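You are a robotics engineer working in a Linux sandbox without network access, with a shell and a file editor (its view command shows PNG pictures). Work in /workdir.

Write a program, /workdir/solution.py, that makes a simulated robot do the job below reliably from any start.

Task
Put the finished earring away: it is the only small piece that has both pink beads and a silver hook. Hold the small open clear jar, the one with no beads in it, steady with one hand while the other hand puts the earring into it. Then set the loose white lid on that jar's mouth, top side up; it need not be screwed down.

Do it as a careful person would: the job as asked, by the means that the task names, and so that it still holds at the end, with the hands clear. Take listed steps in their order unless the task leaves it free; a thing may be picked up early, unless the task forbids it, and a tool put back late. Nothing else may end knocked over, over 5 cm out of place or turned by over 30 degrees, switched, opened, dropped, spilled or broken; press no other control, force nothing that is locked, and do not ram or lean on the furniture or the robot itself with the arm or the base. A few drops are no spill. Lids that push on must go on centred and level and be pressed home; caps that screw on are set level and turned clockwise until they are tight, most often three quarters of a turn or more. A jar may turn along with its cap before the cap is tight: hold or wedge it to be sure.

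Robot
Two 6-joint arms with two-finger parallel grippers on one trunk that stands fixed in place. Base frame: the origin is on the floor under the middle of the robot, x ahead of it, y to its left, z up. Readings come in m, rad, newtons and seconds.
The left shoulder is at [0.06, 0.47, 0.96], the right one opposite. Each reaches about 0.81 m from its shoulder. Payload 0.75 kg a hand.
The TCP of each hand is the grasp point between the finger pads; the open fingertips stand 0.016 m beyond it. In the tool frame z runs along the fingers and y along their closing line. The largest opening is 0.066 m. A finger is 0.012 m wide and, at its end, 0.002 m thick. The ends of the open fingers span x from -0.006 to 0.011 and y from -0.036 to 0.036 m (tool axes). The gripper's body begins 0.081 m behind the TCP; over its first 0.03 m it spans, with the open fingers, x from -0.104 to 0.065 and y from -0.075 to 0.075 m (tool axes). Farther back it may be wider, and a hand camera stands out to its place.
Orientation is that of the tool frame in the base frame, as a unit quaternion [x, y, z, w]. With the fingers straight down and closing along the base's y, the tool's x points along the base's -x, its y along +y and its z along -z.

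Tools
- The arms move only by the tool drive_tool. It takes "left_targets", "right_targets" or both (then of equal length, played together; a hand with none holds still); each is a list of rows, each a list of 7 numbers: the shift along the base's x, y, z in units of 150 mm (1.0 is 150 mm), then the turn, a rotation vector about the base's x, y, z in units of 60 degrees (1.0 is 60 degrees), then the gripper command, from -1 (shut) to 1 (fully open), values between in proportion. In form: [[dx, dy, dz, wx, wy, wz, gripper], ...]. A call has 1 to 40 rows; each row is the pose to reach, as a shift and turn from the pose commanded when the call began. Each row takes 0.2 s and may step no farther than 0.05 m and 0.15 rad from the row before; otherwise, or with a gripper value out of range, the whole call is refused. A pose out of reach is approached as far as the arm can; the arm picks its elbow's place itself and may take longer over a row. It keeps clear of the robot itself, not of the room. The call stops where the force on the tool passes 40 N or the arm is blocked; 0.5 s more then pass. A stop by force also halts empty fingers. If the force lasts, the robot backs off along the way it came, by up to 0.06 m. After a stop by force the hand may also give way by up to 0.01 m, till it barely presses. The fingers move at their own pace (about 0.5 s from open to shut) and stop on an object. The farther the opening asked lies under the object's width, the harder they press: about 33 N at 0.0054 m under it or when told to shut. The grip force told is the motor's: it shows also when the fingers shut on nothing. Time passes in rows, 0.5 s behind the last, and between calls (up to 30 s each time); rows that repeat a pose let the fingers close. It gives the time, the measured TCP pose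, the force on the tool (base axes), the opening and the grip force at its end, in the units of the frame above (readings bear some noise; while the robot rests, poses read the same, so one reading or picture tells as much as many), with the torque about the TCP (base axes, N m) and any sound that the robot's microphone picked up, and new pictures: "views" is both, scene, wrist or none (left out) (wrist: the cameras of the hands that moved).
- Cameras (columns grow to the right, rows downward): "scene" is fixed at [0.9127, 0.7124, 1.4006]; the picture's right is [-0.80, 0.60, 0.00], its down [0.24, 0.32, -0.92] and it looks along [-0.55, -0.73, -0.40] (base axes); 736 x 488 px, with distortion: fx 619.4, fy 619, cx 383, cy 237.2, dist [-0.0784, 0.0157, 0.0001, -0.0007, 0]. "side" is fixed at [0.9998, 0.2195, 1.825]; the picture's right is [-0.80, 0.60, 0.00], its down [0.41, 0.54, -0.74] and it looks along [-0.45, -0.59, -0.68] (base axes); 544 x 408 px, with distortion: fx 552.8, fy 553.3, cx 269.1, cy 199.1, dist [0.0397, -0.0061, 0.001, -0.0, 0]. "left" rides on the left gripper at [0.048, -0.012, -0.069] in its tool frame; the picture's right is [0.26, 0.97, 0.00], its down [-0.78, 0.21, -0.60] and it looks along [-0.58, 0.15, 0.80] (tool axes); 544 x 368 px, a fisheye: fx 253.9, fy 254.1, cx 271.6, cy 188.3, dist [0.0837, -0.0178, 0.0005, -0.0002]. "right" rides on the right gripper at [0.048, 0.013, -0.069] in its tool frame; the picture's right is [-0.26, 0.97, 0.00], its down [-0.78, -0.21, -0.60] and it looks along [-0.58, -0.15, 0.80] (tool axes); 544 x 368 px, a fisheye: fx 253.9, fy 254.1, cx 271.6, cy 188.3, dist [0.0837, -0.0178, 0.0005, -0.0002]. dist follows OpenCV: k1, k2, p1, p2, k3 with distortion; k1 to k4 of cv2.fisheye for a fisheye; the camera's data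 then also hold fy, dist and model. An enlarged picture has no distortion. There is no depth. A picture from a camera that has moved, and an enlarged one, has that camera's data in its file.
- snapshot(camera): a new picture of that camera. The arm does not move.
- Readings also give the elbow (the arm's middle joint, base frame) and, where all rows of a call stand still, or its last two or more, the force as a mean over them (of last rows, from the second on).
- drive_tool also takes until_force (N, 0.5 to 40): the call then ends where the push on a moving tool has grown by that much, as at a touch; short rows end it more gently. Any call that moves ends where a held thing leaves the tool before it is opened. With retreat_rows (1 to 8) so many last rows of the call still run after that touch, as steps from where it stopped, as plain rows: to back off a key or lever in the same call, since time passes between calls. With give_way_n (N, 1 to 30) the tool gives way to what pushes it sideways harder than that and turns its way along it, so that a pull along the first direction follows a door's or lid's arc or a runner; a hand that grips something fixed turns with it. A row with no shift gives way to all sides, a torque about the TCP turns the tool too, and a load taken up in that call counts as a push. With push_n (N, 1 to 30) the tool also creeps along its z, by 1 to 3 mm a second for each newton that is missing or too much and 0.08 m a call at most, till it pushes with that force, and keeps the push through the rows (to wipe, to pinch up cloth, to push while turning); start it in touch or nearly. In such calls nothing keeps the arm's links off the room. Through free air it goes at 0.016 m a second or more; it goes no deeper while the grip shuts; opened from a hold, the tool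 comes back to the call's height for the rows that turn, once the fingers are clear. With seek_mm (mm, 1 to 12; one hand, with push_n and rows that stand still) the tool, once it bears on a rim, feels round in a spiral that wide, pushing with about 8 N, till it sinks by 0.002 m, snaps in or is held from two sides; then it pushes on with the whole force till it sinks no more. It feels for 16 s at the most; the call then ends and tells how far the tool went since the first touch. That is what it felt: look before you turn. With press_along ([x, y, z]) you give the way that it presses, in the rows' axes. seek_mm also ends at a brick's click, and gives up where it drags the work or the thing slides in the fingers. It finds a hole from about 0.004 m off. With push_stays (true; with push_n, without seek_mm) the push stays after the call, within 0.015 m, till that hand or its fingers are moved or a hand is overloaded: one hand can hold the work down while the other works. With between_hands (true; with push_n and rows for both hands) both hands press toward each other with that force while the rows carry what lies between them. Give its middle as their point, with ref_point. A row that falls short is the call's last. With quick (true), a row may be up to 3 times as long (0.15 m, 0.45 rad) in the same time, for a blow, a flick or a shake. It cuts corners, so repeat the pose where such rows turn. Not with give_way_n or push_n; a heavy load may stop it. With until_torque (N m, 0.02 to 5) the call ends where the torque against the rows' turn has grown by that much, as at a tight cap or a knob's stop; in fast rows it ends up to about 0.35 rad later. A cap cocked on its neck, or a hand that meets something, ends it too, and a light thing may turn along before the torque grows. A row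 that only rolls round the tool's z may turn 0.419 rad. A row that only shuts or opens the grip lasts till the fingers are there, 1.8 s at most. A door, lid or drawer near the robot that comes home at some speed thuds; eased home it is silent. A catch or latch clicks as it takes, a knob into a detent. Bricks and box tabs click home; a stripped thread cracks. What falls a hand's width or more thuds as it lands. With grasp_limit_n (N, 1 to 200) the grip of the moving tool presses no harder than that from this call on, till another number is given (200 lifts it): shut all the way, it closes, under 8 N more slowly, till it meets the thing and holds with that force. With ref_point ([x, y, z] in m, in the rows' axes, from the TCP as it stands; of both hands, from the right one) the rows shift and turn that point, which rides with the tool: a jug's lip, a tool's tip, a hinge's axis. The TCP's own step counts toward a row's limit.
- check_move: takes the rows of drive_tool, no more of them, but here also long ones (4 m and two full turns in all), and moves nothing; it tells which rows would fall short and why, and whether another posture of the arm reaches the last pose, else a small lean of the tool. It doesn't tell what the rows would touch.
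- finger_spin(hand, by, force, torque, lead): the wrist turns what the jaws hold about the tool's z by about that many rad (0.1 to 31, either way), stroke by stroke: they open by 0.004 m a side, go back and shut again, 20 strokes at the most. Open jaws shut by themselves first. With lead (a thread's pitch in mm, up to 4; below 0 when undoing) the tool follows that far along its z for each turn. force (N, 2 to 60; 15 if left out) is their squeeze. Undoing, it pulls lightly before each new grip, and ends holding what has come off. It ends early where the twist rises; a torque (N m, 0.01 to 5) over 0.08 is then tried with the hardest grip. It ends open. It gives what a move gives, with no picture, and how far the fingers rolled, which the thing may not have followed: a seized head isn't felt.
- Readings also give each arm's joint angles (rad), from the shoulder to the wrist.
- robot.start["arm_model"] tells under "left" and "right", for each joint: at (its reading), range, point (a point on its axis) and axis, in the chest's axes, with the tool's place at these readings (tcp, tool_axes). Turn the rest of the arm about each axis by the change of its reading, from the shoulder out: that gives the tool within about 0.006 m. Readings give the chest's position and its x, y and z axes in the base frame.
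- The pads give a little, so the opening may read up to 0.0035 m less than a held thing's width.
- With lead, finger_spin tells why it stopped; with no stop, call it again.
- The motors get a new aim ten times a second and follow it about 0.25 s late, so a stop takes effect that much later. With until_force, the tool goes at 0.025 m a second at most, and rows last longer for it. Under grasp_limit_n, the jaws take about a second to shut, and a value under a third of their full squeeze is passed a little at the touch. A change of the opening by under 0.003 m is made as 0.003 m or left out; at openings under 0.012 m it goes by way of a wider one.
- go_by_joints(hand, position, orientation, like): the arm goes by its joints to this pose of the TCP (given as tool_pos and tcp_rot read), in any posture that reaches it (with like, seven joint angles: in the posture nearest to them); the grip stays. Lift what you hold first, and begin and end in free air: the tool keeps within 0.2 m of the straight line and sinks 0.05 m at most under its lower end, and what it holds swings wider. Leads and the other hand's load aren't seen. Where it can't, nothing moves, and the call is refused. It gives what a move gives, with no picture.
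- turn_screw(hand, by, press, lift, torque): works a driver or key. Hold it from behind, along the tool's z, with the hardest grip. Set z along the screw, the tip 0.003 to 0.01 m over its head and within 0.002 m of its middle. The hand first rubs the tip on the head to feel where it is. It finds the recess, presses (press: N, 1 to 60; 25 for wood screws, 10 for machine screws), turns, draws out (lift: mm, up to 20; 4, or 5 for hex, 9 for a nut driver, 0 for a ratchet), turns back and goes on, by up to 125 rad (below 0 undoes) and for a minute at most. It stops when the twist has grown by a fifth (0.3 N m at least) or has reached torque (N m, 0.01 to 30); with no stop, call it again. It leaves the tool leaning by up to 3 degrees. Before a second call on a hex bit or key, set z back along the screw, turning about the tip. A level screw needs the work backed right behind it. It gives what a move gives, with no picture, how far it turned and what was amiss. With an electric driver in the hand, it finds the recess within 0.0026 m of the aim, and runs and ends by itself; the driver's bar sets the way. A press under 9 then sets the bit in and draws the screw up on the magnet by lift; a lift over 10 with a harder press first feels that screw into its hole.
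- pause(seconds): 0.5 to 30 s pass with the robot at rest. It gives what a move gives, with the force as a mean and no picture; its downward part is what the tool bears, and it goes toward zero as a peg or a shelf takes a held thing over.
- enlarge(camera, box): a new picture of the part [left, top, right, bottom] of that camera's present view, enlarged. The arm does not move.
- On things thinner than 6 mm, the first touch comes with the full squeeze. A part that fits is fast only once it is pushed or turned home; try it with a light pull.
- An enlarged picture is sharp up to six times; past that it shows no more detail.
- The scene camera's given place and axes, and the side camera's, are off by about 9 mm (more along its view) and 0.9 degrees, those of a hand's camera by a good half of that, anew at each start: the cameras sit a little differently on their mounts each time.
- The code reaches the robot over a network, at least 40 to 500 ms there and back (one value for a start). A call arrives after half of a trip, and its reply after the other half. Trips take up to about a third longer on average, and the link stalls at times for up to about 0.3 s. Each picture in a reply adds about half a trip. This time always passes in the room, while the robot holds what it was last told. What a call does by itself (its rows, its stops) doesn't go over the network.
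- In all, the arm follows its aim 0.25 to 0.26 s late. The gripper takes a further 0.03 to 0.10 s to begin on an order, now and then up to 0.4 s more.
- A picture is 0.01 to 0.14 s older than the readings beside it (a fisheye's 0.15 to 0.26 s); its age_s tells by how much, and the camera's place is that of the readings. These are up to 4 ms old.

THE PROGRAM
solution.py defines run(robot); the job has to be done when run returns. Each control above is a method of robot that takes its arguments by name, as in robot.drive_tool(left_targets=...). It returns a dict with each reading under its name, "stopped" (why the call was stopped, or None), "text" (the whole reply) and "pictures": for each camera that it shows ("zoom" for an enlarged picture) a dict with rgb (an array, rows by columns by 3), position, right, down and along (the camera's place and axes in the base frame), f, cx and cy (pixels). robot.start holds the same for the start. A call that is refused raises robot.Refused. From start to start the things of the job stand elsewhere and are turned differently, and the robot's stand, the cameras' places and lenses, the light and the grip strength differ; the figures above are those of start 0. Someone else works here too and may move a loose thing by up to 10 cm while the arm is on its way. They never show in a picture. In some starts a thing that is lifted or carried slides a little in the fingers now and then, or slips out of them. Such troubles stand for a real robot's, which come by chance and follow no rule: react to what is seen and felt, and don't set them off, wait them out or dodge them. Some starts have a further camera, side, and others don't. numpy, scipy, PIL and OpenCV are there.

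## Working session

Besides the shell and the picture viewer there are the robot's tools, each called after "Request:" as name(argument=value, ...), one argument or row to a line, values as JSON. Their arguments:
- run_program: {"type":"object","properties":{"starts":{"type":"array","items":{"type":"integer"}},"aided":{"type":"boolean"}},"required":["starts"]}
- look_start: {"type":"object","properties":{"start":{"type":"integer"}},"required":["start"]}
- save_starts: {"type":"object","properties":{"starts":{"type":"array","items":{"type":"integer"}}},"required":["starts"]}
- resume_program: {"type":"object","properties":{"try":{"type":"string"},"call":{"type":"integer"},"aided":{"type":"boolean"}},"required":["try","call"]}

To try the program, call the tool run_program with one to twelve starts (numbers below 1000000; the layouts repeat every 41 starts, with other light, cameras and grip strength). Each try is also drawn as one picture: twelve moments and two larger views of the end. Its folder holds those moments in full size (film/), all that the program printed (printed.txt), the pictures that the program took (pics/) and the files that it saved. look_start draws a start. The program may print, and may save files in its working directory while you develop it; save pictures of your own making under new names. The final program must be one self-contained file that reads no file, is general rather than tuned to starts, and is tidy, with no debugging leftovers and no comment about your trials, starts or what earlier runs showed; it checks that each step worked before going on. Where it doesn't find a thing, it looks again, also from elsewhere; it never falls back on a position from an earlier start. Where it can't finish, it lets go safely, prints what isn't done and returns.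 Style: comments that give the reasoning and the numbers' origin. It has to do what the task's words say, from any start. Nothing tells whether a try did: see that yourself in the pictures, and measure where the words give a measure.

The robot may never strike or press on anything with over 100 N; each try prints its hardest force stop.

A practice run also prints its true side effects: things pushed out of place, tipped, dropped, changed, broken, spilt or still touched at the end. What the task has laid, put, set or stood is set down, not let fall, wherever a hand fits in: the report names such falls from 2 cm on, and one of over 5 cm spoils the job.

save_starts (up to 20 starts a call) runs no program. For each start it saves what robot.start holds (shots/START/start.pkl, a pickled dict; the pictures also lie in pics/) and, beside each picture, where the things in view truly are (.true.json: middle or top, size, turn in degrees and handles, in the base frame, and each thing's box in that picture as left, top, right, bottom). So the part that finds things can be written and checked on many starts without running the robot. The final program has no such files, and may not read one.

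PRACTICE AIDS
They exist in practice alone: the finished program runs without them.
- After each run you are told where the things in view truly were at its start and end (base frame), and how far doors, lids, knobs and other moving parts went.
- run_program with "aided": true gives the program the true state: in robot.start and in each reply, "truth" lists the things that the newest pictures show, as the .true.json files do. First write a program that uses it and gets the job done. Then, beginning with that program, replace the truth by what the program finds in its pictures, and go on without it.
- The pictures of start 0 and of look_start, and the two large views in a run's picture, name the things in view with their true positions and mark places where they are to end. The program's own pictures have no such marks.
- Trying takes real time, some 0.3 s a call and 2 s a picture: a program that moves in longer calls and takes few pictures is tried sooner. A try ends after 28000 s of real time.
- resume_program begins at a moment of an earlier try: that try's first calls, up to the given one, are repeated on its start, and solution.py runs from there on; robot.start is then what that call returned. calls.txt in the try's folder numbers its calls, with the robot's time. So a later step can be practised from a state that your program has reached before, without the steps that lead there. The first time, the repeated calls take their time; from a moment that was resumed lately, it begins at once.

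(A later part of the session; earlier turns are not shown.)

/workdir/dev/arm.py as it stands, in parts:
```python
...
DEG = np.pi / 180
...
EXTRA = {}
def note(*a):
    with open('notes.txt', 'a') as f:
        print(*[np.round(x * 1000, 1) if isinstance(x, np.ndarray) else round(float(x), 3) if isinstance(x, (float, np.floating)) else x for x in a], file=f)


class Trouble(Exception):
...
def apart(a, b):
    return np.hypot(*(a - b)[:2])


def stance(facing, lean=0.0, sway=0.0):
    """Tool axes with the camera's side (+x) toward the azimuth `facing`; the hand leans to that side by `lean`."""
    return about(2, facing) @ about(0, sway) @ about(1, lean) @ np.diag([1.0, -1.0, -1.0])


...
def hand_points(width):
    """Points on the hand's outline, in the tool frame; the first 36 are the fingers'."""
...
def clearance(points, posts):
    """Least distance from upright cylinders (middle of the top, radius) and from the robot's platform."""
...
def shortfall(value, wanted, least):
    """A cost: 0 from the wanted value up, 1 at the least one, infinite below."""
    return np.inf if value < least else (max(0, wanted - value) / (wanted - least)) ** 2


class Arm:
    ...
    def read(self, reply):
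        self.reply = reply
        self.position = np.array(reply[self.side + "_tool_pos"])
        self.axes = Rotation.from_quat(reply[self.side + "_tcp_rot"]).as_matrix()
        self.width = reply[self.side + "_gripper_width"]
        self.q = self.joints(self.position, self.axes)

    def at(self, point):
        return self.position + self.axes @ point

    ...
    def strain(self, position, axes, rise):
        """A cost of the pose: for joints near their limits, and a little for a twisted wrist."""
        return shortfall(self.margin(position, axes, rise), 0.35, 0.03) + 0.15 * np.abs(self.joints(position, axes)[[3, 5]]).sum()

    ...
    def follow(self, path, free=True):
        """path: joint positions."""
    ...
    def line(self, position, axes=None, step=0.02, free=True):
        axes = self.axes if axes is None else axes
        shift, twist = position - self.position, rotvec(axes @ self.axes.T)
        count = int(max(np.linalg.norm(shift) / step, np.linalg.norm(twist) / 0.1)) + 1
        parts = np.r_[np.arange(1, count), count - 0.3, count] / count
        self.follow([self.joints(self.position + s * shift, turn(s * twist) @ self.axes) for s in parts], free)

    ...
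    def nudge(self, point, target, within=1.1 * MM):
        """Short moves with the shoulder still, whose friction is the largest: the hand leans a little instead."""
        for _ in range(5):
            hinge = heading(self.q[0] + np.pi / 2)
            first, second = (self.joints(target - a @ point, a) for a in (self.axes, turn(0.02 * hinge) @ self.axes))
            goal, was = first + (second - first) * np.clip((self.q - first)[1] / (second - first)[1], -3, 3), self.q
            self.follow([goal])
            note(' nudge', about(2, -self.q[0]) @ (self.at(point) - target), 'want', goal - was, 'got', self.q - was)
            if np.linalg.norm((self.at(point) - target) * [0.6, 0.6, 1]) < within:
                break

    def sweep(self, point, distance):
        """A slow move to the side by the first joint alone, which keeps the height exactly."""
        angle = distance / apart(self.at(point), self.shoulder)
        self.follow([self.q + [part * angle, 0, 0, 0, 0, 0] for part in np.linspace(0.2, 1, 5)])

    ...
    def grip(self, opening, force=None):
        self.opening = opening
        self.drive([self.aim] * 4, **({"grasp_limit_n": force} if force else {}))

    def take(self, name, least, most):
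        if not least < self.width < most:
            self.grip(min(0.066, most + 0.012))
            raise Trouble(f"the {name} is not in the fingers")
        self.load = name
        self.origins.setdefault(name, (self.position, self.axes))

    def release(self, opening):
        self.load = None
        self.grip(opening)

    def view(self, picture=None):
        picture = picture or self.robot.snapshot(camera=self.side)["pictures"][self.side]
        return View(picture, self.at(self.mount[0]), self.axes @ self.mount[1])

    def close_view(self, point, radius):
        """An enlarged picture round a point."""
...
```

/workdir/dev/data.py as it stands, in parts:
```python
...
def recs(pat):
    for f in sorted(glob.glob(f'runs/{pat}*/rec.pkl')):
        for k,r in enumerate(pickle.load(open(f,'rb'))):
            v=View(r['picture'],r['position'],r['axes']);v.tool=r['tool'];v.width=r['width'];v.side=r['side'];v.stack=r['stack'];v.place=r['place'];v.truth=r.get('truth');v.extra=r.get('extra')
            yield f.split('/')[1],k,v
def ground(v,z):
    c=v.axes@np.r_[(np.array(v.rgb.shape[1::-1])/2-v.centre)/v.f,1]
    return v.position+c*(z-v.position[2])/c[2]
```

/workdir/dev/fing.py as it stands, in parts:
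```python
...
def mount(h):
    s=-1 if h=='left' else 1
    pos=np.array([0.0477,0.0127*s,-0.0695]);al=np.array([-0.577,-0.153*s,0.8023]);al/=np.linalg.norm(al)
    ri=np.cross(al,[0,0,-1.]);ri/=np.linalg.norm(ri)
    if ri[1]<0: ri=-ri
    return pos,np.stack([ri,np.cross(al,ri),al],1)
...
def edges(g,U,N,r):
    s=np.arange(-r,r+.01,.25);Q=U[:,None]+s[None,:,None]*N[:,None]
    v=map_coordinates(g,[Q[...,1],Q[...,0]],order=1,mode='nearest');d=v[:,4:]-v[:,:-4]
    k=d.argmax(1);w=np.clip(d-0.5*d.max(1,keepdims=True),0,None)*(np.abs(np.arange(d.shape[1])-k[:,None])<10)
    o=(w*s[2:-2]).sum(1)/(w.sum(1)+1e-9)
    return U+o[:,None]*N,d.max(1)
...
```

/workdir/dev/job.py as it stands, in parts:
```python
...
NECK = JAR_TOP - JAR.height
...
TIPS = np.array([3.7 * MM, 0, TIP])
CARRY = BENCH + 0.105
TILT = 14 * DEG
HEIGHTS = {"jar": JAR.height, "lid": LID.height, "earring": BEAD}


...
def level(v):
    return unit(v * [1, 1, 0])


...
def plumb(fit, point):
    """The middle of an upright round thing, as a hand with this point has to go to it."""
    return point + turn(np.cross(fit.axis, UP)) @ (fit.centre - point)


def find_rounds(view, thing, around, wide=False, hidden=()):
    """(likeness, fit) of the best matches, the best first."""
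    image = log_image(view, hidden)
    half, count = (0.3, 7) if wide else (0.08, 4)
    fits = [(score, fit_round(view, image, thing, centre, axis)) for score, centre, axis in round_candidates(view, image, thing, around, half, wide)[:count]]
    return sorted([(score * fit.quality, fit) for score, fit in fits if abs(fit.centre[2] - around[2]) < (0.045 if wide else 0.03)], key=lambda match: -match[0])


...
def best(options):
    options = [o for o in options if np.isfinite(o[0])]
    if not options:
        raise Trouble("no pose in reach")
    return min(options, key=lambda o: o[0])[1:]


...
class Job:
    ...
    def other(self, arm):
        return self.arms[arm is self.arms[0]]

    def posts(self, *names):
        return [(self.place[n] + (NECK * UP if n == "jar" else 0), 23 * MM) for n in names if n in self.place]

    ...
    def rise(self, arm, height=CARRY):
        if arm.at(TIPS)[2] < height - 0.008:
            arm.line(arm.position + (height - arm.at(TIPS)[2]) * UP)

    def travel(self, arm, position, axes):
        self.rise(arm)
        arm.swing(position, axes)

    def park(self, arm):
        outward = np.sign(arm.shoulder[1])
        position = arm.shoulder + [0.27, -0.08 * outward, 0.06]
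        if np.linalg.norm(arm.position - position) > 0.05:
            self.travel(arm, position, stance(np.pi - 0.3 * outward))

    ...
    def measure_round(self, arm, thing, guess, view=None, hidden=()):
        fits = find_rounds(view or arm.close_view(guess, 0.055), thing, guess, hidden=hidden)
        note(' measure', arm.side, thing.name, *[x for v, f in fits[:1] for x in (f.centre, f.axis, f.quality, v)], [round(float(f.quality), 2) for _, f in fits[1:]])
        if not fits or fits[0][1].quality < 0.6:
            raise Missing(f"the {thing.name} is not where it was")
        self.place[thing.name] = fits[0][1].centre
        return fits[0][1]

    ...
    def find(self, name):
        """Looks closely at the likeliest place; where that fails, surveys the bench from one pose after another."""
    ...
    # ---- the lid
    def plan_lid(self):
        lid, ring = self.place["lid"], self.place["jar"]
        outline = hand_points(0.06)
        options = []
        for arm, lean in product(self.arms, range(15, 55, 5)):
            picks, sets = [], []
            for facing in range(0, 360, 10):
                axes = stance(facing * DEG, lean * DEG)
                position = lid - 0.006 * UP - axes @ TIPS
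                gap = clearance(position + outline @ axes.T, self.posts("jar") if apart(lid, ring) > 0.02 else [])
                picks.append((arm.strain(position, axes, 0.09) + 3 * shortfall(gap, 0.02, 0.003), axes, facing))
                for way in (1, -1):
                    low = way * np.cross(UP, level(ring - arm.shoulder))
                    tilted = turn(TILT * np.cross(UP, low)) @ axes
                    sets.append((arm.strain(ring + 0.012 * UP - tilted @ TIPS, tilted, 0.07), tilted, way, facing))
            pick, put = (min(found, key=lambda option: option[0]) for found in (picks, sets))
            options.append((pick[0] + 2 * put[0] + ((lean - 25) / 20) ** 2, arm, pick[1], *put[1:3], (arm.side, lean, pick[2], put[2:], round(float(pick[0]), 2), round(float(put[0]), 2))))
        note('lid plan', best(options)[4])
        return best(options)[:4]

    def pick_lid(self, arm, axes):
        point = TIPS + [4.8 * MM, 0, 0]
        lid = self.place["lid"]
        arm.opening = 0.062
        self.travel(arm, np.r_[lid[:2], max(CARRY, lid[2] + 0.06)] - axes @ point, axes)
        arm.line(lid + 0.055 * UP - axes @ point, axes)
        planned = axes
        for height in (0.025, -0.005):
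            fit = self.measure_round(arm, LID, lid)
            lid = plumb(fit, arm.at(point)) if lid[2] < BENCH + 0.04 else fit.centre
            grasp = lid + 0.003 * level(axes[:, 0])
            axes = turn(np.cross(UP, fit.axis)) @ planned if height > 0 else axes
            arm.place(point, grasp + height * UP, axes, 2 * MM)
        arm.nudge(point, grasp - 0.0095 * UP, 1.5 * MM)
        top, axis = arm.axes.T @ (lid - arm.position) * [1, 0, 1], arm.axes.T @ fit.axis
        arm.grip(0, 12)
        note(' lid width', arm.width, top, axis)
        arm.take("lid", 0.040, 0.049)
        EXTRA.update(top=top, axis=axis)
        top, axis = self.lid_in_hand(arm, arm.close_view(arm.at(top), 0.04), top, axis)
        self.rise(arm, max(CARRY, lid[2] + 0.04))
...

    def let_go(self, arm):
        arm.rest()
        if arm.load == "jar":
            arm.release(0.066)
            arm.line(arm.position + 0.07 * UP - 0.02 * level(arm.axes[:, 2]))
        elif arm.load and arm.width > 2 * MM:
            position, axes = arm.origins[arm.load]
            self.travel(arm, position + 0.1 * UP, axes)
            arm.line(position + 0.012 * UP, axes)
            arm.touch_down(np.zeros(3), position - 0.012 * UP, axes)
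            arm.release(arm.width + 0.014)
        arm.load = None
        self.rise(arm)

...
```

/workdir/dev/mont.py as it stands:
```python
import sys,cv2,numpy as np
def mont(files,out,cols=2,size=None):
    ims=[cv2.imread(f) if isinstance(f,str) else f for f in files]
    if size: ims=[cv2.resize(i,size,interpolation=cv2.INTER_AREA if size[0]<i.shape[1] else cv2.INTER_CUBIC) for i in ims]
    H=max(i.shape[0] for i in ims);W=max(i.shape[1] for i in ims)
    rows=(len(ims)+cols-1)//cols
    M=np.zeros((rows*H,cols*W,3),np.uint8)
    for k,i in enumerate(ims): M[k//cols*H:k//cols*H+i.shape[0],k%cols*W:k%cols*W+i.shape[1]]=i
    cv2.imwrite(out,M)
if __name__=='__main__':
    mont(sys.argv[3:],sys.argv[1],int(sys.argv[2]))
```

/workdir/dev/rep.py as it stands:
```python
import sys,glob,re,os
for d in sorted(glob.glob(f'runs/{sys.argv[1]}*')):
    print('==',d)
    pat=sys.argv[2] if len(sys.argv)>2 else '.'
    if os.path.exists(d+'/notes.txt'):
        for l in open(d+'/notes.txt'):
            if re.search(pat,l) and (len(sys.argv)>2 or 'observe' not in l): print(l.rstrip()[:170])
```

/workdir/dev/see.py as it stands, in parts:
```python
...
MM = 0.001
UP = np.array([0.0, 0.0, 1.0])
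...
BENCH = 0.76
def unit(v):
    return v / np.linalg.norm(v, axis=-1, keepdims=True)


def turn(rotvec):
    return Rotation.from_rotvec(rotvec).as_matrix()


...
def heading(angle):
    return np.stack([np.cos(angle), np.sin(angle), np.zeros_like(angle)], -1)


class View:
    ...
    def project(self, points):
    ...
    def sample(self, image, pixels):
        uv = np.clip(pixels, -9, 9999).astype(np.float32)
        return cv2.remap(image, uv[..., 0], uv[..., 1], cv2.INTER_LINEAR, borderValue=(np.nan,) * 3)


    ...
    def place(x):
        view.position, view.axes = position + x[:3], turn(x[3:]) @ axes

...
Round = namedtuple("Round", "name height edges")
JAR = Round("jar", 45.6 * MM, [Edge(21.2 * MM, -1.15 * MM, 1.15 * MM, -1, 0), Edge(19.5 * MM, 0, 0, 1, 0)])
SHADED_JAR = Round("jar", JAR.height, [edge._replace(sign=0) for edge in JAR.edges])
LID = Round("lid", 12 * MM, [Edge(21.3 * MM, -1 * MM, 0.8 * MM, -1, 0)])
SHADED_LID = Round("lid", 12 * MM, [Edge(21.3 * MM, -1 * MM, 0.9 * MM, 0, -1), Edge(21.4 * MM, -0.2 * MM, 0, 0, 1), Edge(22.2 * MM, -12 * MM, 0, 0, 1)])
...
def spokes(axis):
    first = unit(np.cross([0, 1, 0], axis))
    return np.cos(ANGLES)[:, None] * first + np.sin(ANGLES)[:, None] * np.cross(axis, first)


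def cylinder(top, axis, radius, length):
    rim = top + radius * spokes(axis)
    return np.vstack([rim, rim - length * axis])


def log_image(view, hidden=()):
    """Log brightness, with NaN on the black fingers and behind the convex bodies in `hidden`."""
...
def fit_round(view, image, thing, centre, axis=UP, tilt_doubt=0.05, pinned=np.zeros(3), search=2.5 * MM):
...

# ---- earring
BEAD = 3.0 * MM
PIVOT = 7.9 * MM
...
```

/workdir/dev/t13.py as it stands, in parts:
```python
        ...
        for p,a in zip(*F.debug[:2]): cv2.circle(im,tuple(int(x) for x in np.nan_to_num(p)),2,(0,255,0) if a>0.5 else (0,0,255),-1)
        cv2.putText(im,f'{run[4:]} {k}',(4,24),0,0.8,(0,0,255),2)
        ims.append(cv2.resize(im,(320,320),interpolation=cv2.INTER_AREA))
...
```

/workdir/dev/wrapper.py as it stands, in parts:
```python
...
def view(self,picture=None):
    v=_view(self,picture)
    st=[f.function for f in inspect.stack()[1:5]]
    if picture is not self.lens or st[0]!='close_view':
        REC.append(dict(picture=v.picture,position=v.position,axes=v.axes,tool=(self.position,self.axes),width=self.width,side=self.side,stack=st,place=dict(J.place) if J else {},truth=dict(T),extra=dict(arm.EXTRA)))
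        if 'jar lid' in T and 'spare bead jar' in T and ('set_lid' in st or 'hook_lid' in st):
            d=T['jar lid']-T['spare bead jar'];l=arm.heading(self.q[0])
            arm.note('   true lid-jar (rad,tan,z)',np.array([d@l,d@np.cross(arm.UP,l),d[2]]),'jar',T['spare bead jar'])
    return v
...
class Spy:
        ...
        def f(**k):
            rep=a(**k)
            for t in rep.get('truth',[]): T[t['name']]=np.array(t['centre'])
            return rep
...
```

View /workdir/v/a.png

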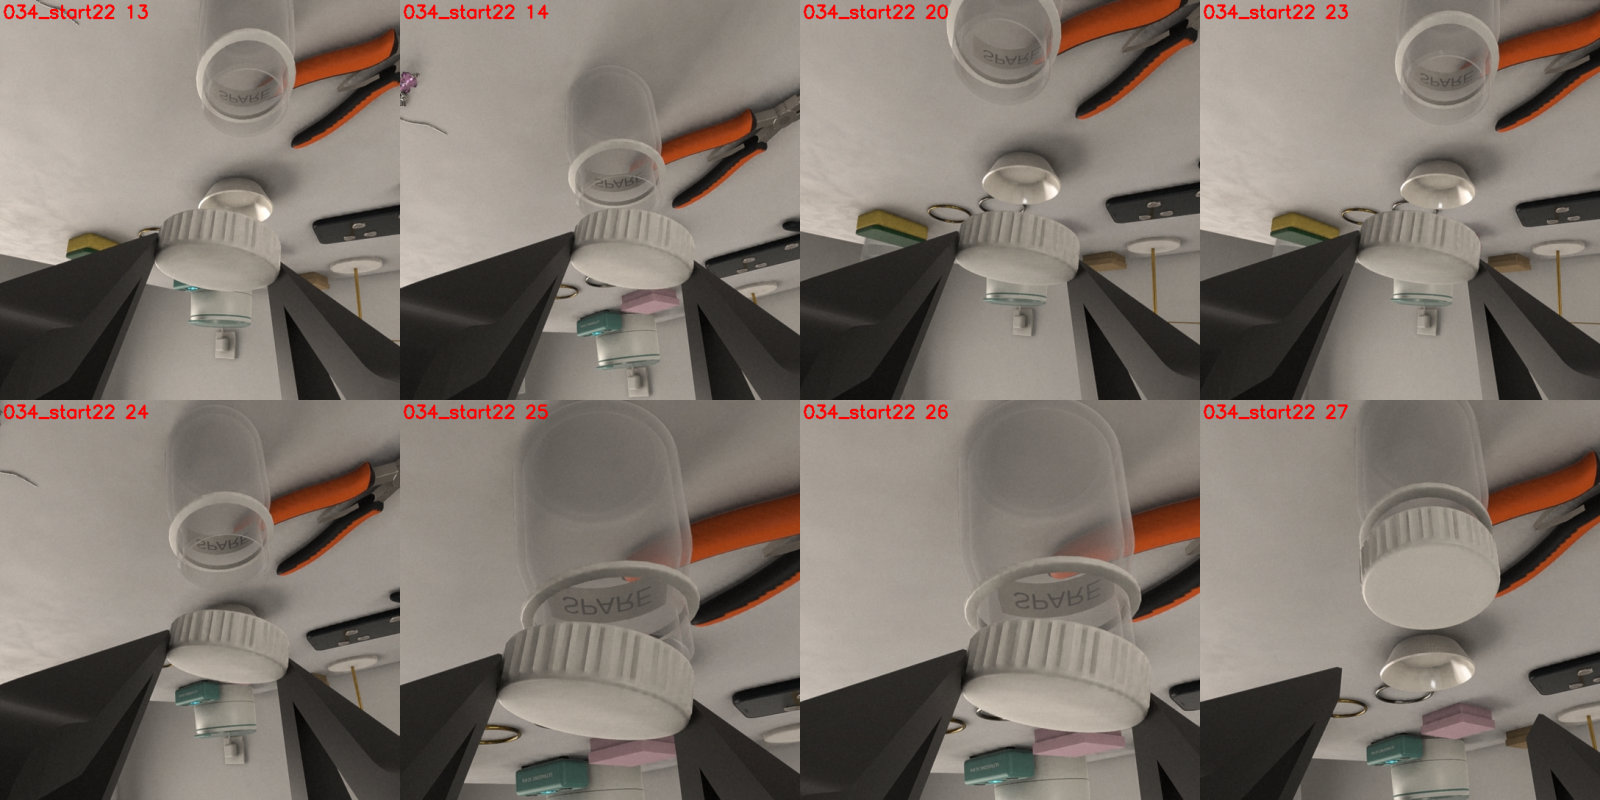

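```bash
cd /workdir; cat > dev/t17.py <<'EOF'
from data import *
from job import *
from mont import mont
ims=[]
for run,k,v in recs('034_start22'):
    if k in (14,20,27):
        lid=k==27
        fs=find_rounds(v,LID if lid else JAR,v.place['lid' if lid else 'jar'])
        print(k,v.place)
        for a,F in fs: print(round(float(a),2),round(float(F.quality),2),F.centre,F.axis)
        F=fs[0][1]
        im=cv2.resize(v.rgb.astype(np.uint8)[...,::-1],None,fx=2,fy=2)
        for p,a in zip(*F.debug[:2]): cv2.circle(im,tuple(int(2*x) for x in np.nan_to_num(p)),1,(0,255,0) if a>0.5 else (0,0,255),-1)
        ims.append(im[50:850,300:950])
mont(ims,'v/a.png',3)
EOF
python dev/t17.py
```

```text
14 {'jar': array([ 0.4865, -0.0717,  0.799 ]), 'lid': array([0.4239, 0.1754, 0.7687])}
0.45 0.85 [ 0.4924 -0.0848  0.8112] [-0.0483 -0.1131  0.9924]
0.38 0.84 [ 0.4924 -0.0848  0.8113] [-0.0474 -0.1137  0.9924]
0.35 0.84 [ 0.4924 -0.0848  0.8112] [-0.0484 -0.1131  0.9924]
0.2 0.53 [ 0.4951 -0.0881  0.8059] [ 0.0239 -0.0631  0.9977]
20 {'jar': array([ 0.4924, -0.0848,  0.8113]), 'lid': array([0.4278, 0.1746, 0.7698])}
0.2 0.52 [ 0.5263 -0.1107  0.8262] [-0.0333 -0.1544  0.9874]
0.17 0.45 [ 0.5235 -0.1087  0.8272] [-0.0804 -0.1465  0.9859]
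0.1 0.32 [ 0.5432 -0.1335  0.8063] [ 0.0146 -0.076   0.997 ]
27 {'lid': array([ 0.4882, -0.0798,  0.8234]), 'jar': array([ 0.4905, -0.079 ,  0.7987])}
0.5 0.92 [ 0.5236 -0.1118  0.8208] [-0.0448 -0.1465  0.9882]
0.29 0.62 [ 0.4895 -0.0702  0.8187] [-0.0653 -0.1039  0.9924]
0.19 0.37 [ 0.5486 -0.1471  0.8064] [ 0.0681 -0.1066  0.992 ]
```

View /workdir/v/a.png

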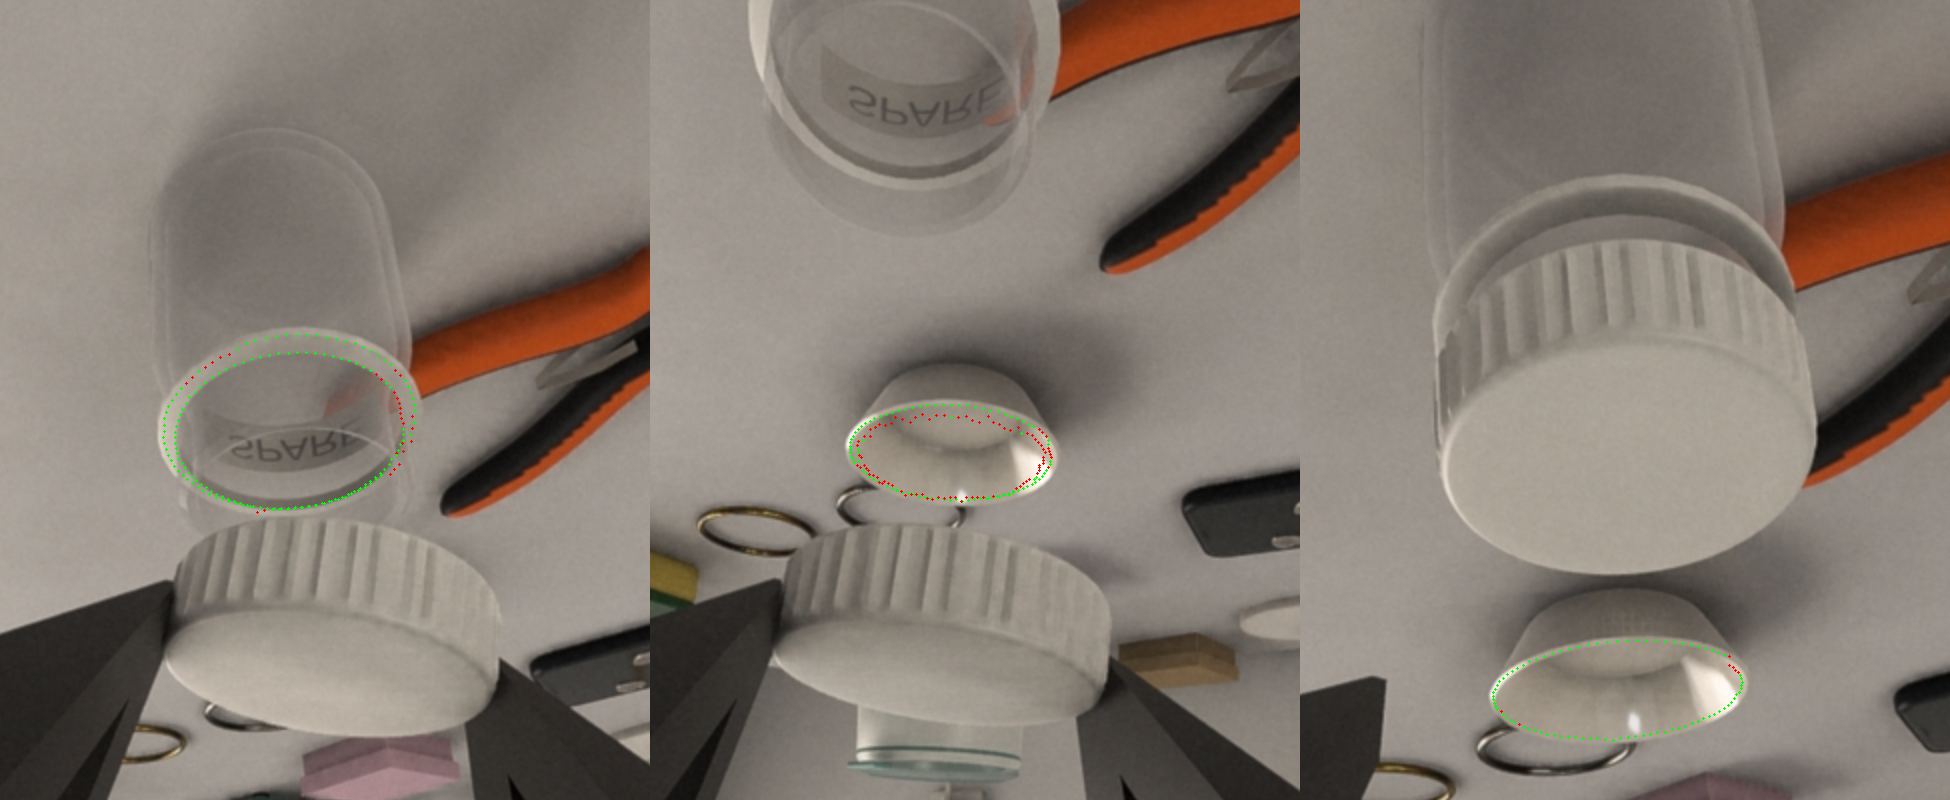

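```bash
cd /workdir; cat > dev/t18.py <<'EOF'
from data import *
from job import *
from mont import mont
import sys
ims=[]
for run,k,v in recs(sys.argv[1]):
    if v.stack[0]=='close_view' and v.stack[1]=='set_lid' and 'ring' in v.extra:
        e=v.extra;p,R=v.tool;top=p+R@e['top2'];ax=R@e['axis2'];low=e['low'];l=np.cross(UP,low)
        if top[2]-e['ring'][2]>0.04: continue
        image=log_image(v,[cylinder(top+MM*ax,ax,23.5*MM,14*MM)])
        rim=top-0.012*ax
        g=rim-((rim-e['ring'])[2])*e['upright']
        out=[]
        for pin in (e['upright'],0*UP):
            fs=[fit_round(v,image,SHADED_JAR,g+s*MM*low,e['upright'],0.005,pin) for s in (-8,-4,0,4,8)]
            F=max(fs,key=lambda f:f.quality);d=turn(np.cross(F.axis,UP))@(top-0.006*ax-F.centre)+0.0166*UP
            t=v.truth['jar lid']-v.truth['spare bead jar']
            print(run[4:],k,[round(float(f.quality),2) for f in fs],round(F.seen,2),'est',np.round(np.array([d@low,d@l,d[2]])*1000,1),'true',np.round(np.array([t@low,t@l,t[2]])*1000,1))
        im=v.rgb.astype(np.uint8)[...,::-1].copy()
        for q,a in zip(*F.debug[:2]): cv2.circle(im,tuple(int(x) for x in np.nan_to_num(q)),2,(0,255,0) if a>0.5 else (0,0,255),-1)
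        cv2.putText(im,f'{run[4:]} {k}',(4,24),0,0.8,(0,0,255),2)
        ims.append(cv2.resize(im,(400,400),interpolation=cv2.INTER_AREA))
mont(ims,'v/a.png',4)
EOF
python dev/t18.py 034
cat > dev/t19.py <<'EOF'
from data import *
from job import *
import sys
def rough(view,image,fit):
    pts=fit.centre+np.arange(2,18.5,1.0)[:,None,None]*MM*spokes(fit.axis)
    v=view.sample(image,view.project(pts))
    d=np.abs(v[2:]+v[:-2]-2*v[1:-1]);d1=np.abs(v[2:]-v[:-2])
    return np.nanpercentile(d1,90),np.nanpercentile(d1,97)
for pat in sys.argv[1:]:
  for run,k,v in recs(pat):
    if v.stack[0]=='close_view' and v.stack[1]=='measure_round' and 'lid' in v.place and k<36:
        g=ground(v,0.772 if v.stack[2]!='set_lid' else 0.82)
        if v.stack[2] not in('pick_lid','confirm','set_lid'): continue
        im=log_image(v);fs=find_rounds(v,LID,g)
        o=[];
        for a,F in fs:
            if F.quality>0.55 and all(apart(F.centre,q)>0.01 for q in o):
                o.append(F.centre);print(run[:11],k,v.stack[2],round(float(F.quality),2),np.round(F.centre,3),np.round(rough(v,im,F),3))
EOF
python dev/t19.py 033_start30 033_start27 034_start22 034_start6
```

```text
start22 25 [0.27, 0.53, 0.35, 0.33, 0.37] 0.51 est [ 6.6 -2.  36.5] true [ 6.1 -1.5 37. ]
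start22 25 [0.27, 0.53, 0.39, 0.32, 0.39] 0.52 est [ 7.1 -3.6 37.6] true [ 6.1 -1.5 37. ]
start22 26 [0.22, 0.25, 0.57, 0.3, 0.28] 0.53 est [ 1.6 -0.1 35.9] true [ 0.8 -0.5 37. ]
start22 26 [0.24, 0.31, 0.56, 0.36, 0.32] 0.53 est [ 1.7 -0.4 36.1] true [ 0.8 -0.5 37. ]
start27 13 [0.32, 0.52, 0.29, 0.24, 0.32] 0.38 est [ 5.7 -1.1 34.8] true [ 5.7  0.3 37. ]
start27 13 [0.29, 0.53, 0.31, 0.28, 0.31] 0.39 est [ 5.7 -1.1 34.6] true [ 5.7  0.3 37. ]
start27 14 [0.21, 0.28, 0.53, 0.32, 0.24] 0.38 est [ 1.4 -0.3 35.6] true [ 1.4  0.1 37. ]
start27 14 [0.21, 0.31, 0.46, 0.4, 0.3] 0.37 est [ 2.   1.6 38.5] true [ 1.4  0.1 37. ]
start30 13 [0.25, 0.35, 0.38, 0.25, 0.2] 0.39 est [ 3.6 -2.4 35.7] true [ 5.2  1.3 37. ]
start30 13 [0.16, 0.37, 0.38, 0.22, 0.3] 0.38 est [ 4.  -0.8 38.5] true [ 5.2  1.3 37. ]
start30 14 [0.22, 0.22, 0.53, 0.52, 0.22] 0.37 est [ 0.6 -0.5 35.8] true [ 0.6 -0.8 37. ]
start30 14 [0.25, 0.3, 0.54, 0.39, 0.24] 0.37 est [ 1.   0.1 37.2] true [ 0.6 -0.8 37. ]
start6 13 [0.31, 0.53, 0.17, 0.26, 0.23] 0.34 est [ 6.4  0.1 34.7] true [ 7.1 -0.1 36. ]
start6 13 [0.27, 0.54, 0.19, 0.16, 0.19] 0.34 est [ 6.4 -0.  34.4] true [ 7.1 -0.1 36. ]
start6 14 [0.19, 0.22, 0.43, 0.24, 0.19] 0.32 est [ 1.1 -0.5 34.8] true [ 1.4 -0.  37. ]
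start6 14 [0.31, 0.26, 0.44, 0.2, 0.21] 0.32 est [ 1.2  0.6 37.5] true [ 1.4 -0.  37. ]
033_start30 29 pick_lid 0.92 [0.387 0.067 0.768] [0.011 0.015]
033_start30 30 pick_lid 0.92 [0.382 0.069 0.767] [0.017 0.024]
033_start27 20 pick_lid 0.92 [0.43  0.065 0.773] [0.013 0.017]
033_start27 21 pick_lid 0.92 [0.43  0.065 0.773] [0.018 0.023]
033_start27 27 pick_lid 0.63 [ 0.56  -0.136  0.751] [0.04 0.05]
033_start27 31 pick_lid 0.56 [ 0.559 -0.139  0.755] [0.046 0.063]
034_start22 10 pick_lid 0.97 [0.421 0.178 0.768] [0.011 0.016]
034_start22 11 pick_lid 0.97 [0.424 0.175 0.769] [0.017 0.022]
034_start22 17 pick_lid 0.97 [0.425 0.178 0.769] [0.012 0.015]
034_start22 18 pick_lid 0.98 [0.428 0.175 0.77 ] [0.013 0.017]
034_start22 27 set_lid 0.91 [ 0.524 -0.112  0.821] [0.094 0.226]
034_start22 27 set_lid 0.57 [ 0.509 -0.103  0.831] [0.179 0.344]
034_start6 8 pick_lid 0.87 [0.378 0.17  0.774] [0.014 0.021]
034_start6 9 pick_lid 0.91 [0.379 0.172 0.774] [0.014 0.019]
034_start6 15 set_lid 0.98 [0.374 0.068 0.827] [0.012 0.015]
```

View /workdir/v/a.png

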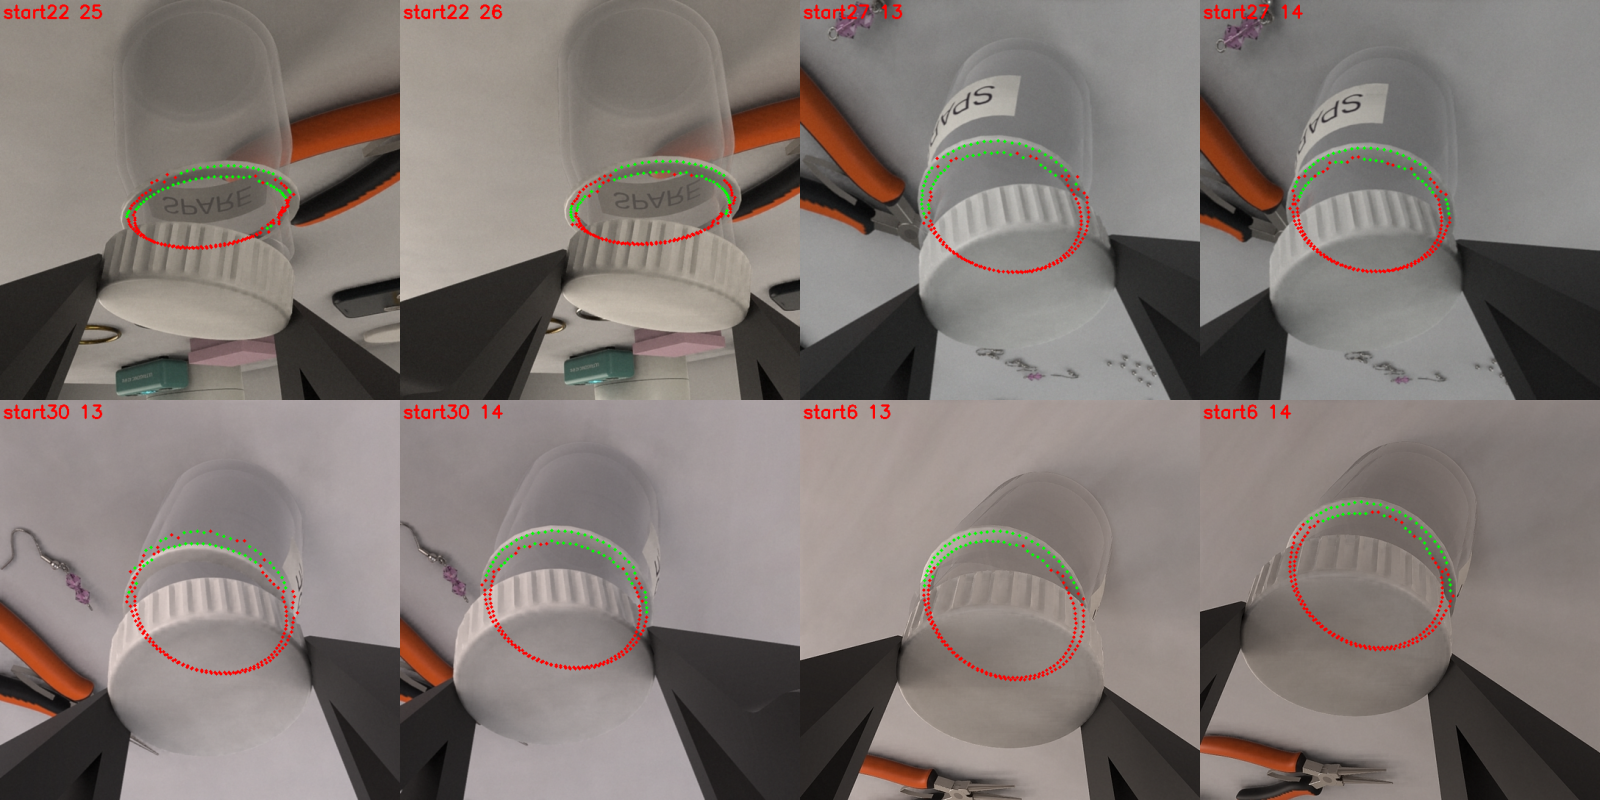

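```bash
cd /workdir; python - <<'EOF'
s=open('dev/see.py').read()
s=s.replace('SHADED_JAR = Round("jar", JAR.height, [edge._replace(sign=0) for edge in JAR.edges])','SHADED_JAR = Round("jar", JAR.height, [JAR.edges[0], JAR.edges[1]._replace(sign=0)])')
s=s.replace('''# ---- earring
''','''def best_fit(view, image, thing, starts, **options):
    return max((fit_round(view, image, thing, *start, **options) for start in starts), key=lambda fit: fit.quality)


def is_flat(view, image, fit):
    """True where nothing stands out within the circle: a lid's top, unlike a dish, a ring or the lid's hollow side."""
    values = view.sample(image, view.project(fit.centre + np.arange(2, 19, 2)[:, None, None] * MM * spokes(fit.axis)))
    return np.mean(np.abs(np.diff(values, axis=0)) > 0.032) < 0.1


# ---- earring
''')
open('dev/see.py','w').write(s)

s=open('dev/arm.py').read()
s=s.replace('''    def view(self, picture=None):''','''    def vantage(self, target, axes, point, height):
        """Where the tool has its point that high over the target, and the target in the part of the picture that the fingers leave free."""
        eye, ray = self.mount[0] * [1, 0, 1], axes @ [-0.13, 0, 1]
        return target + ray * (height + (axes @ (eye - point))[2]) / ray[2] - axes @ eye

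    def view(self, picture=None):''')
open('dev/arm.py','w').write(s)

s=open('dev/job.py').read()
s=s.replace('''    return sorted([(score * fit.quality, fit) for score, fit in fits if abs(fit.centre[2] - around[2]) < (0.045 if wide else 0.03)], key=lambda match: -match[0])''',
'''    fits = [(score * fit.quality, fit) for score, fit in fits if abs(fit.centre[2] - around[2]) < (0.045 if wide else 0.03)]
    return sorted([match for match in fits if wide or thing is JAR or is_flat(view, image, match[1])], key=lambda match: -match[0])''')
old=s[s.index("    def plan_lid"):s.index("    def let_go")]
new='''    def plan_lid(self):
        lid, ring = self.place["lid"], self.place["jar"]
        outline = hand_points(0.06)
        options = []
        for arm, lean in product(self.arms, range(20, 55, 5)):
            picks, sets = [], []
            outward = level(ring - arm.shoulder)
            for facing in range(0, 360, 10):
                axes = stance(facing * DEG, lean * DEG)
                position = lid - 0.006 * UP - axes @ TIPS
                gap = clearance(position + outline @ axes.T, self.posts("jar") if apart(lid, ring) > 0.02 else [])
                picks.append((arm.strain(position + 0.015 * level(lid - arm.shoulder), axes, 0.09) + 3 * shortfall(gap, 0.02, 0.003), axes, facing))
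                for way in (1, -1):
                    tilted = turn(-way * TILT * outward) @ axes
                    sets.append((arm.strain(ring + 0.012 * UP + 0.025 * outward - tilted @ TIPS, tilted, 0.07) + abs(axes[:, 1] @ outward), tilted, way, facing))
            pick, put = (min(found, key=lambda option: option[0]) for found in (picks, sets))
            options.append((pick[0] + 2 * put[0] + ((lean - 28) / 20) ** 2, arm, pick[1], *put[1:3], (arm.side, lean, pick[2], put[2:], round(float(pick[0]), 2), round(float(put[0]), 2))))
        note('lid plan', best(options)[4])
        return best(options)[:4]

    def pick_lid(self, arm, planned):
        point = TIPS + [4.8 * MM, 0, 0]
        lid = self.place["lid"]
        arm.opening = 0.062
        self.travel(arm, np.r_[lid[:2], max(CARRY, lid[2] + 0.06)] - planned @ point, planned)
        arm.line(arm.vantage(lid, planned, point, 0.055), planned)
        for height in (0.025, -0.005):
            fit = self.measure_round(arm, LID, lid)
            lid = plumb(fit, arm.at(point)) if lid[2] < BENCH + 0.04 else fit.centre
            if height > 0:
                axes = turn(np.cross(UP, fit.axis)) @ planned
            grasp = lid + 0.003 * level(axes[:, 0])
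            arm.place(point, grasp + height * UP, axes, 2 * MM)
        arm.nudge(point, grasp - 0.0095 * UP, 1.5 * MM)
        top, axis = arm.axes.T @ (lid - arm.position) * [1, 0, 1], arm.axes.T @ fit.axis
        arm.grip(0, 12)
        note(' lid width', arm.width, top, axis)
        arm.take("lid", 0.040, 0.049)
        self.rise(arm, max(CARRY, lid[2] + 0.04))
        return top, axis

    def lid_in_hand(self, arm, view, top, axis):
        image = log_image(view)
        fits = [fit_round(view, image, SHADED_LID, arm.at(top + shift), arm.axes @ axis, 0.1, arm.axes[:, 1])
                for shift in np.array([[0, 0, 0], [4, 0, 0], [-4, 0, 0], [0, 0, 4], [0, 0, -4]]) * MM]
        fit = max(fits, key=lambda fit: fit.quality - np.linalg.norm(fit.centre - arm.at(top)) / 0.03)
        note(' in hand', arm.axes.T @ (fit.centre - arm.position), arm.axes.T @ fit.axis, [round(float(f.quality), 2) for f in fits])
        if fit.quality < 0.5:
            raise Trouble("the lid has shifted in the fingers")
        return arm.axes.T @ (fit.centre - arm.position), arm.axes.T @ fit.axis

    def set_lid(self, arm, axes, way, top, axis):
        def outline():
            return [cylinder(arm.at(top + MM * axis), arm.axes @ axis, 23.5 * MM, 14 * MM)]

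        ring, clear = self.place["jar"], -0.5 * MM
        self.travel(arm, arm.vantage(ring, axes, top, 0.09), axes)
        for _ in range(7):
            view = arm.close_view((ring + arm.at(top)) / 2, 0.065)
            top, axis = self.lid_in_hand(arm, view, top, axis)
            fit = self.measure_round(arm, JAR, ring, view, outline())
            ring, low = plumb(fit, arm.at(top)), way * heading(arm.q[0] + np.pi / 2)
            twist = np.cross(arm.axes @ axis, unit(fit.axis + np.tan(TILT) * low))
            note(' ring', ring, 'twist', twist / DEG / 1000, 'height', (arm.at(top) - ring)[2] * 1000, 'elbow', arm.q[2])
            if np.linalg.norm(twist) > 2.5 * DEG or not 0.05 < (arm.at(top) - ring)[2] < 0.068:
                axes = turn(twist) @ arm.axes
            else:
                start = ring + (NECK + clear) * UP + LID.height * unit(UP + np.tan(TILT) * low) + 5 * MM * low
                arm.place(top, start + 5 * MM * UP, axes, 2 * MM)
                arm.nudge(top, start)
                arm.sweep(top, -way * (11 * MM + (arm.at(top) - start) @ low))
                note(' slid', np.array([low, np.cross(UP, low), UP]) @ (arm.at(top) - start))
                EXTRA.update(top2=top, axis2=axis, ring=ring, upright=fit.axis, low=low)
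                mouth = arm.at(top - LID.height * axis)
                under = mouth - (mouth - ring)[2] * fit.axis
                view = arm.close_view(under, 0.045)
                starts = [(under + MM * (a * low + b * np.cross(UP, low)), fit.axis) for a in range(-6, 7, 3) for b in (-1.5, 1.5)]
                seen = best_fit(view, log_image(view, outline()), SHADED_JAR, starts, tilt_doubt=0.005, pinned=fit.axis)
                off = (under - seen.centre) @ low
                note(' hooked', np.array([low, np.cross(UP, low), UP]) @ (under - seen.centre), seen.quality, seen.seen)
                ring = np.r_[mouth[:2], ring[2]] - off * low
                if apart(under - MM * low, seen.centre) < 3.5 * MM and seen.quality > 0.5 * min(seen.seen / 0.6, 1):
                    arm.release(0.06)
                    return ring, fit.axis
                print("the lid has not caught on the neck"); note('!! not hooked')
                clear += np.sign(off) * 1.5 * MM
                arm.line(arm.position + 0.02 * UP)
            arm.place(top, arm.vantage(ring, axes, top, 0.059) + axes @ top, axes, 3 * MM)
        raise Trouble("the lid does not go onto the neck")

    def check_lid(self, arm, ring, upright):
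        self.place["jar"], self.place["lid"] = ring, ring + SEAT * UP
        arm.line(arm.position + 0.04 * UP)
        seat = self.place["lid"] + 0.04 * (UP - upright)
        view = arm.close_view(seat, 0.045)
        tilts = 0.2 * np.array([[0, 0, 0], [1, 0, 0], [-1, 0, 0], [0, 1, 0], [0, -1, 0]])
        fit = best_fit(view, log_image(view), SHADED_LID, [(seat + h * UP, turn(t) @ upright) for h in (0, 4 * MM) for t in tilts], tilt_doubt=0.2, search=3.5 * MM)
        height, tilt = (fit.centre - seat) @ upright, np.arccos(fit.axis @ upright)
        note(' seated', fit.centre - seat, height * 1000, tilt / DEG, fit.quality)
        if fit.quality < 0.5 or height > 4 * MM or tilt > 7 * DEG:
            raise Trouble("the lid is not seated")

    def close_jar(self):
        self.find("lid")
        arm, pick, put, way = self.plan_lid()
        self.park(self.other(arm))
        grasp = self.pick_lid(arm, pick)
        try:
            jar = self.set_lid(arm, put, way, *grasp)
        except Missing as trouble:
            print(f"{trouble}: looking for it again"); note("!!", trouble)
            self.find("jar")
            self.park(self.other(arm))
            jar = self.set_lid(arm, put, way, *grasp)
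        self.check_lid(arm, *jar)

'''
s=s.replace(old,new)
s=s.replace("TILT = 14 * DEG\n","TILT = 14 * DEG\nSEAT = 18.5 * MM\n")
open('dev/job.py','w').write(s)
s=open('dev/arm.py').read()
s=s.replace(''', 'want', goal - was, 'got', self.q - was)''',')')
s=s.replace("goal, was = first + (second - first) * np.clip((self.q - first)[1] / (second - first)[1], -3, 3), self.q\n            self.follow([goal])","self.follow([first + (second - first) * np.clip((self.q - first)[1] / (second - first)[1], -3, 3)])")
open('dev/arm.py','w').write(s)
EOF
sed -i "s/'hook_lid' in st/'check_lid' in st/" dev/wrapper.py; cp dev/wrapper.py solution.py
python dev/rep.py 033_start4 | head -70
```

```text
== runs/033_start4
 measure left lid [377.8 214.  775.2] [  0.1  35.9 999.4] 0.978 0.77 [0.96, 0.96, 0.94]
 measure right jar [347.2 -16.4 805. ] [ 22.3  24.2 999.5] 0.783 0.393 [0.78, 0.76, 0.76]
 measure earring [405.1   8.4 763. ] 0.965 0.013 4.091 -1
pick plan (0, 25, 0, 0, 0.0)
 measure earring [408.2   8.  763. ] 0.977 0.006 4.123 -1
 measure earring [408.8  10.4 763. ] 0.947 0.011 4.143 -1
 measure earring [409.1  11.8 763. ] 0.965 0.011 4.149 -1
 measure earring [409.6  11.9 767. ] 0.974 0.042 4.129 -1
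 floor [410.1  10.5 764. ] [-0.9 -1.1  3. ]
 width 0.005
hold plan (20, 55, 0.12)
 measure right jar [348.5 -22.4 803. ] [ 10.5  16.9 999.8] 0.939 0.494 [0.94, 0.94, 0.93]
 measure right jar [348.1 -22.2 802.6] [ 13.8  21.3 999.7] 0.82 0.328 [0.82, 0.82, 0.35]
 held 0.044
insert plan (80, 35, 60, 0.029, 1.73)
 measure left jar [352.3 -43.1 785.4] [ -15.2 -181.6  983.3] 0.58 0.164 [0.46, 0.42, 0.4]
!! the jar is not where it was
 measure right jar [347.9 -15.7 805. ] [ 18.4  36.4 999.2] 0.816 0.445 [0.82, 0.8, 0.8]
 measure earring [406.9   7.2 763. ] 0.966 0.01 4.12 -1
pick plan (0, 25, 0, 0, 0.0)
 measure earring [409.7   7.  763. ] 0.98 0.006 4.113 -1
 measure earring [410.9   9.7 763. ] 0.943 0.004 4.144 -1
 measure earring [411.2  10.8 763. ] 0.948 0.009 4.15 -1
 measure earring [411.5  10.5 767.3] 0.949 0.032 4.137 -1
 floor [412.1   9.4 764.3] [-0.6 -1.1  3. ]
 width 0.005
hold plan (20, 55, 0.12)
 measure right jar [377.   48.  801.1] [ 15.8  20.7 999.7] 0.833 0.445 [0.83, 0.83, 0.55]
 measure right jar [377.2  49.5 802.5] [ 11.1  20.5 999.7] 0.832 0.353 [0.83, 0.83, 0.35]
 held 0.044
insert plan (80, 35, 60, 0.031, 1.65)
 measure left jar [382.7  45.5 796.9] [ 30.4  69.6 997.1] 0.488 0.138 [0.45, 0.45, 0.43]
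!! the jar is not where it was
 measure right jar [383.3  47.7 805.8] [ 23.4  -1.4 999.7] 0.881 0.488 [0.86, 0.88, 0.85]
 measure earring [571.6 161.7 763. ] 0.832 0.242 5.941 -1
!! the earring was not found
 measure left jar [364.2  55.9 807.7] [-101.6  114.5  988.2] 0.883 0.559 [0.89, 0.88, 0.87]
 measure earring [406.9   3.1 763. ] 0.951 0.012 3.942 -1
pick plan (0, 10, 0, 0, 0.17)
 measure earring [407.2   2.2 763. ] 0.936 0.012 3.972 -1
 measure earring [408.2   5.7 763. ] 0.946 0.01 3.966 -1
 measure earring [408.7   7.  763. ] 0.957 0.017 3.962 -1
 measure earring [408.7   6.  766.2] 0.965 0.044 3.985 -1
 floor [409.4   6.5 763.2] [ 0.7 -0.2  3. ]
 width 0.005
hold plan (20, 55, 0.2)
 measure right jar [368.9  55.8 802.6] [ 11.4  14.8 999.8] 0.95 0.575 [0.96, 0.96, 0.95]
 measure right jar [369.2  55.8 802.4] [ 11.4  19.4 999.7] 0.829 0.356 [0.83, 0.82, 0.83]
 held 0.046
insert plan (80, 35, 45, 0.03, 1.68)
 measure left jar [373.5  50.9 812.5] [ -2.8  66.3 997.8] 0.47 0.146 [0.48, 0.46, 0.48]
!! the jar is not where it was
```

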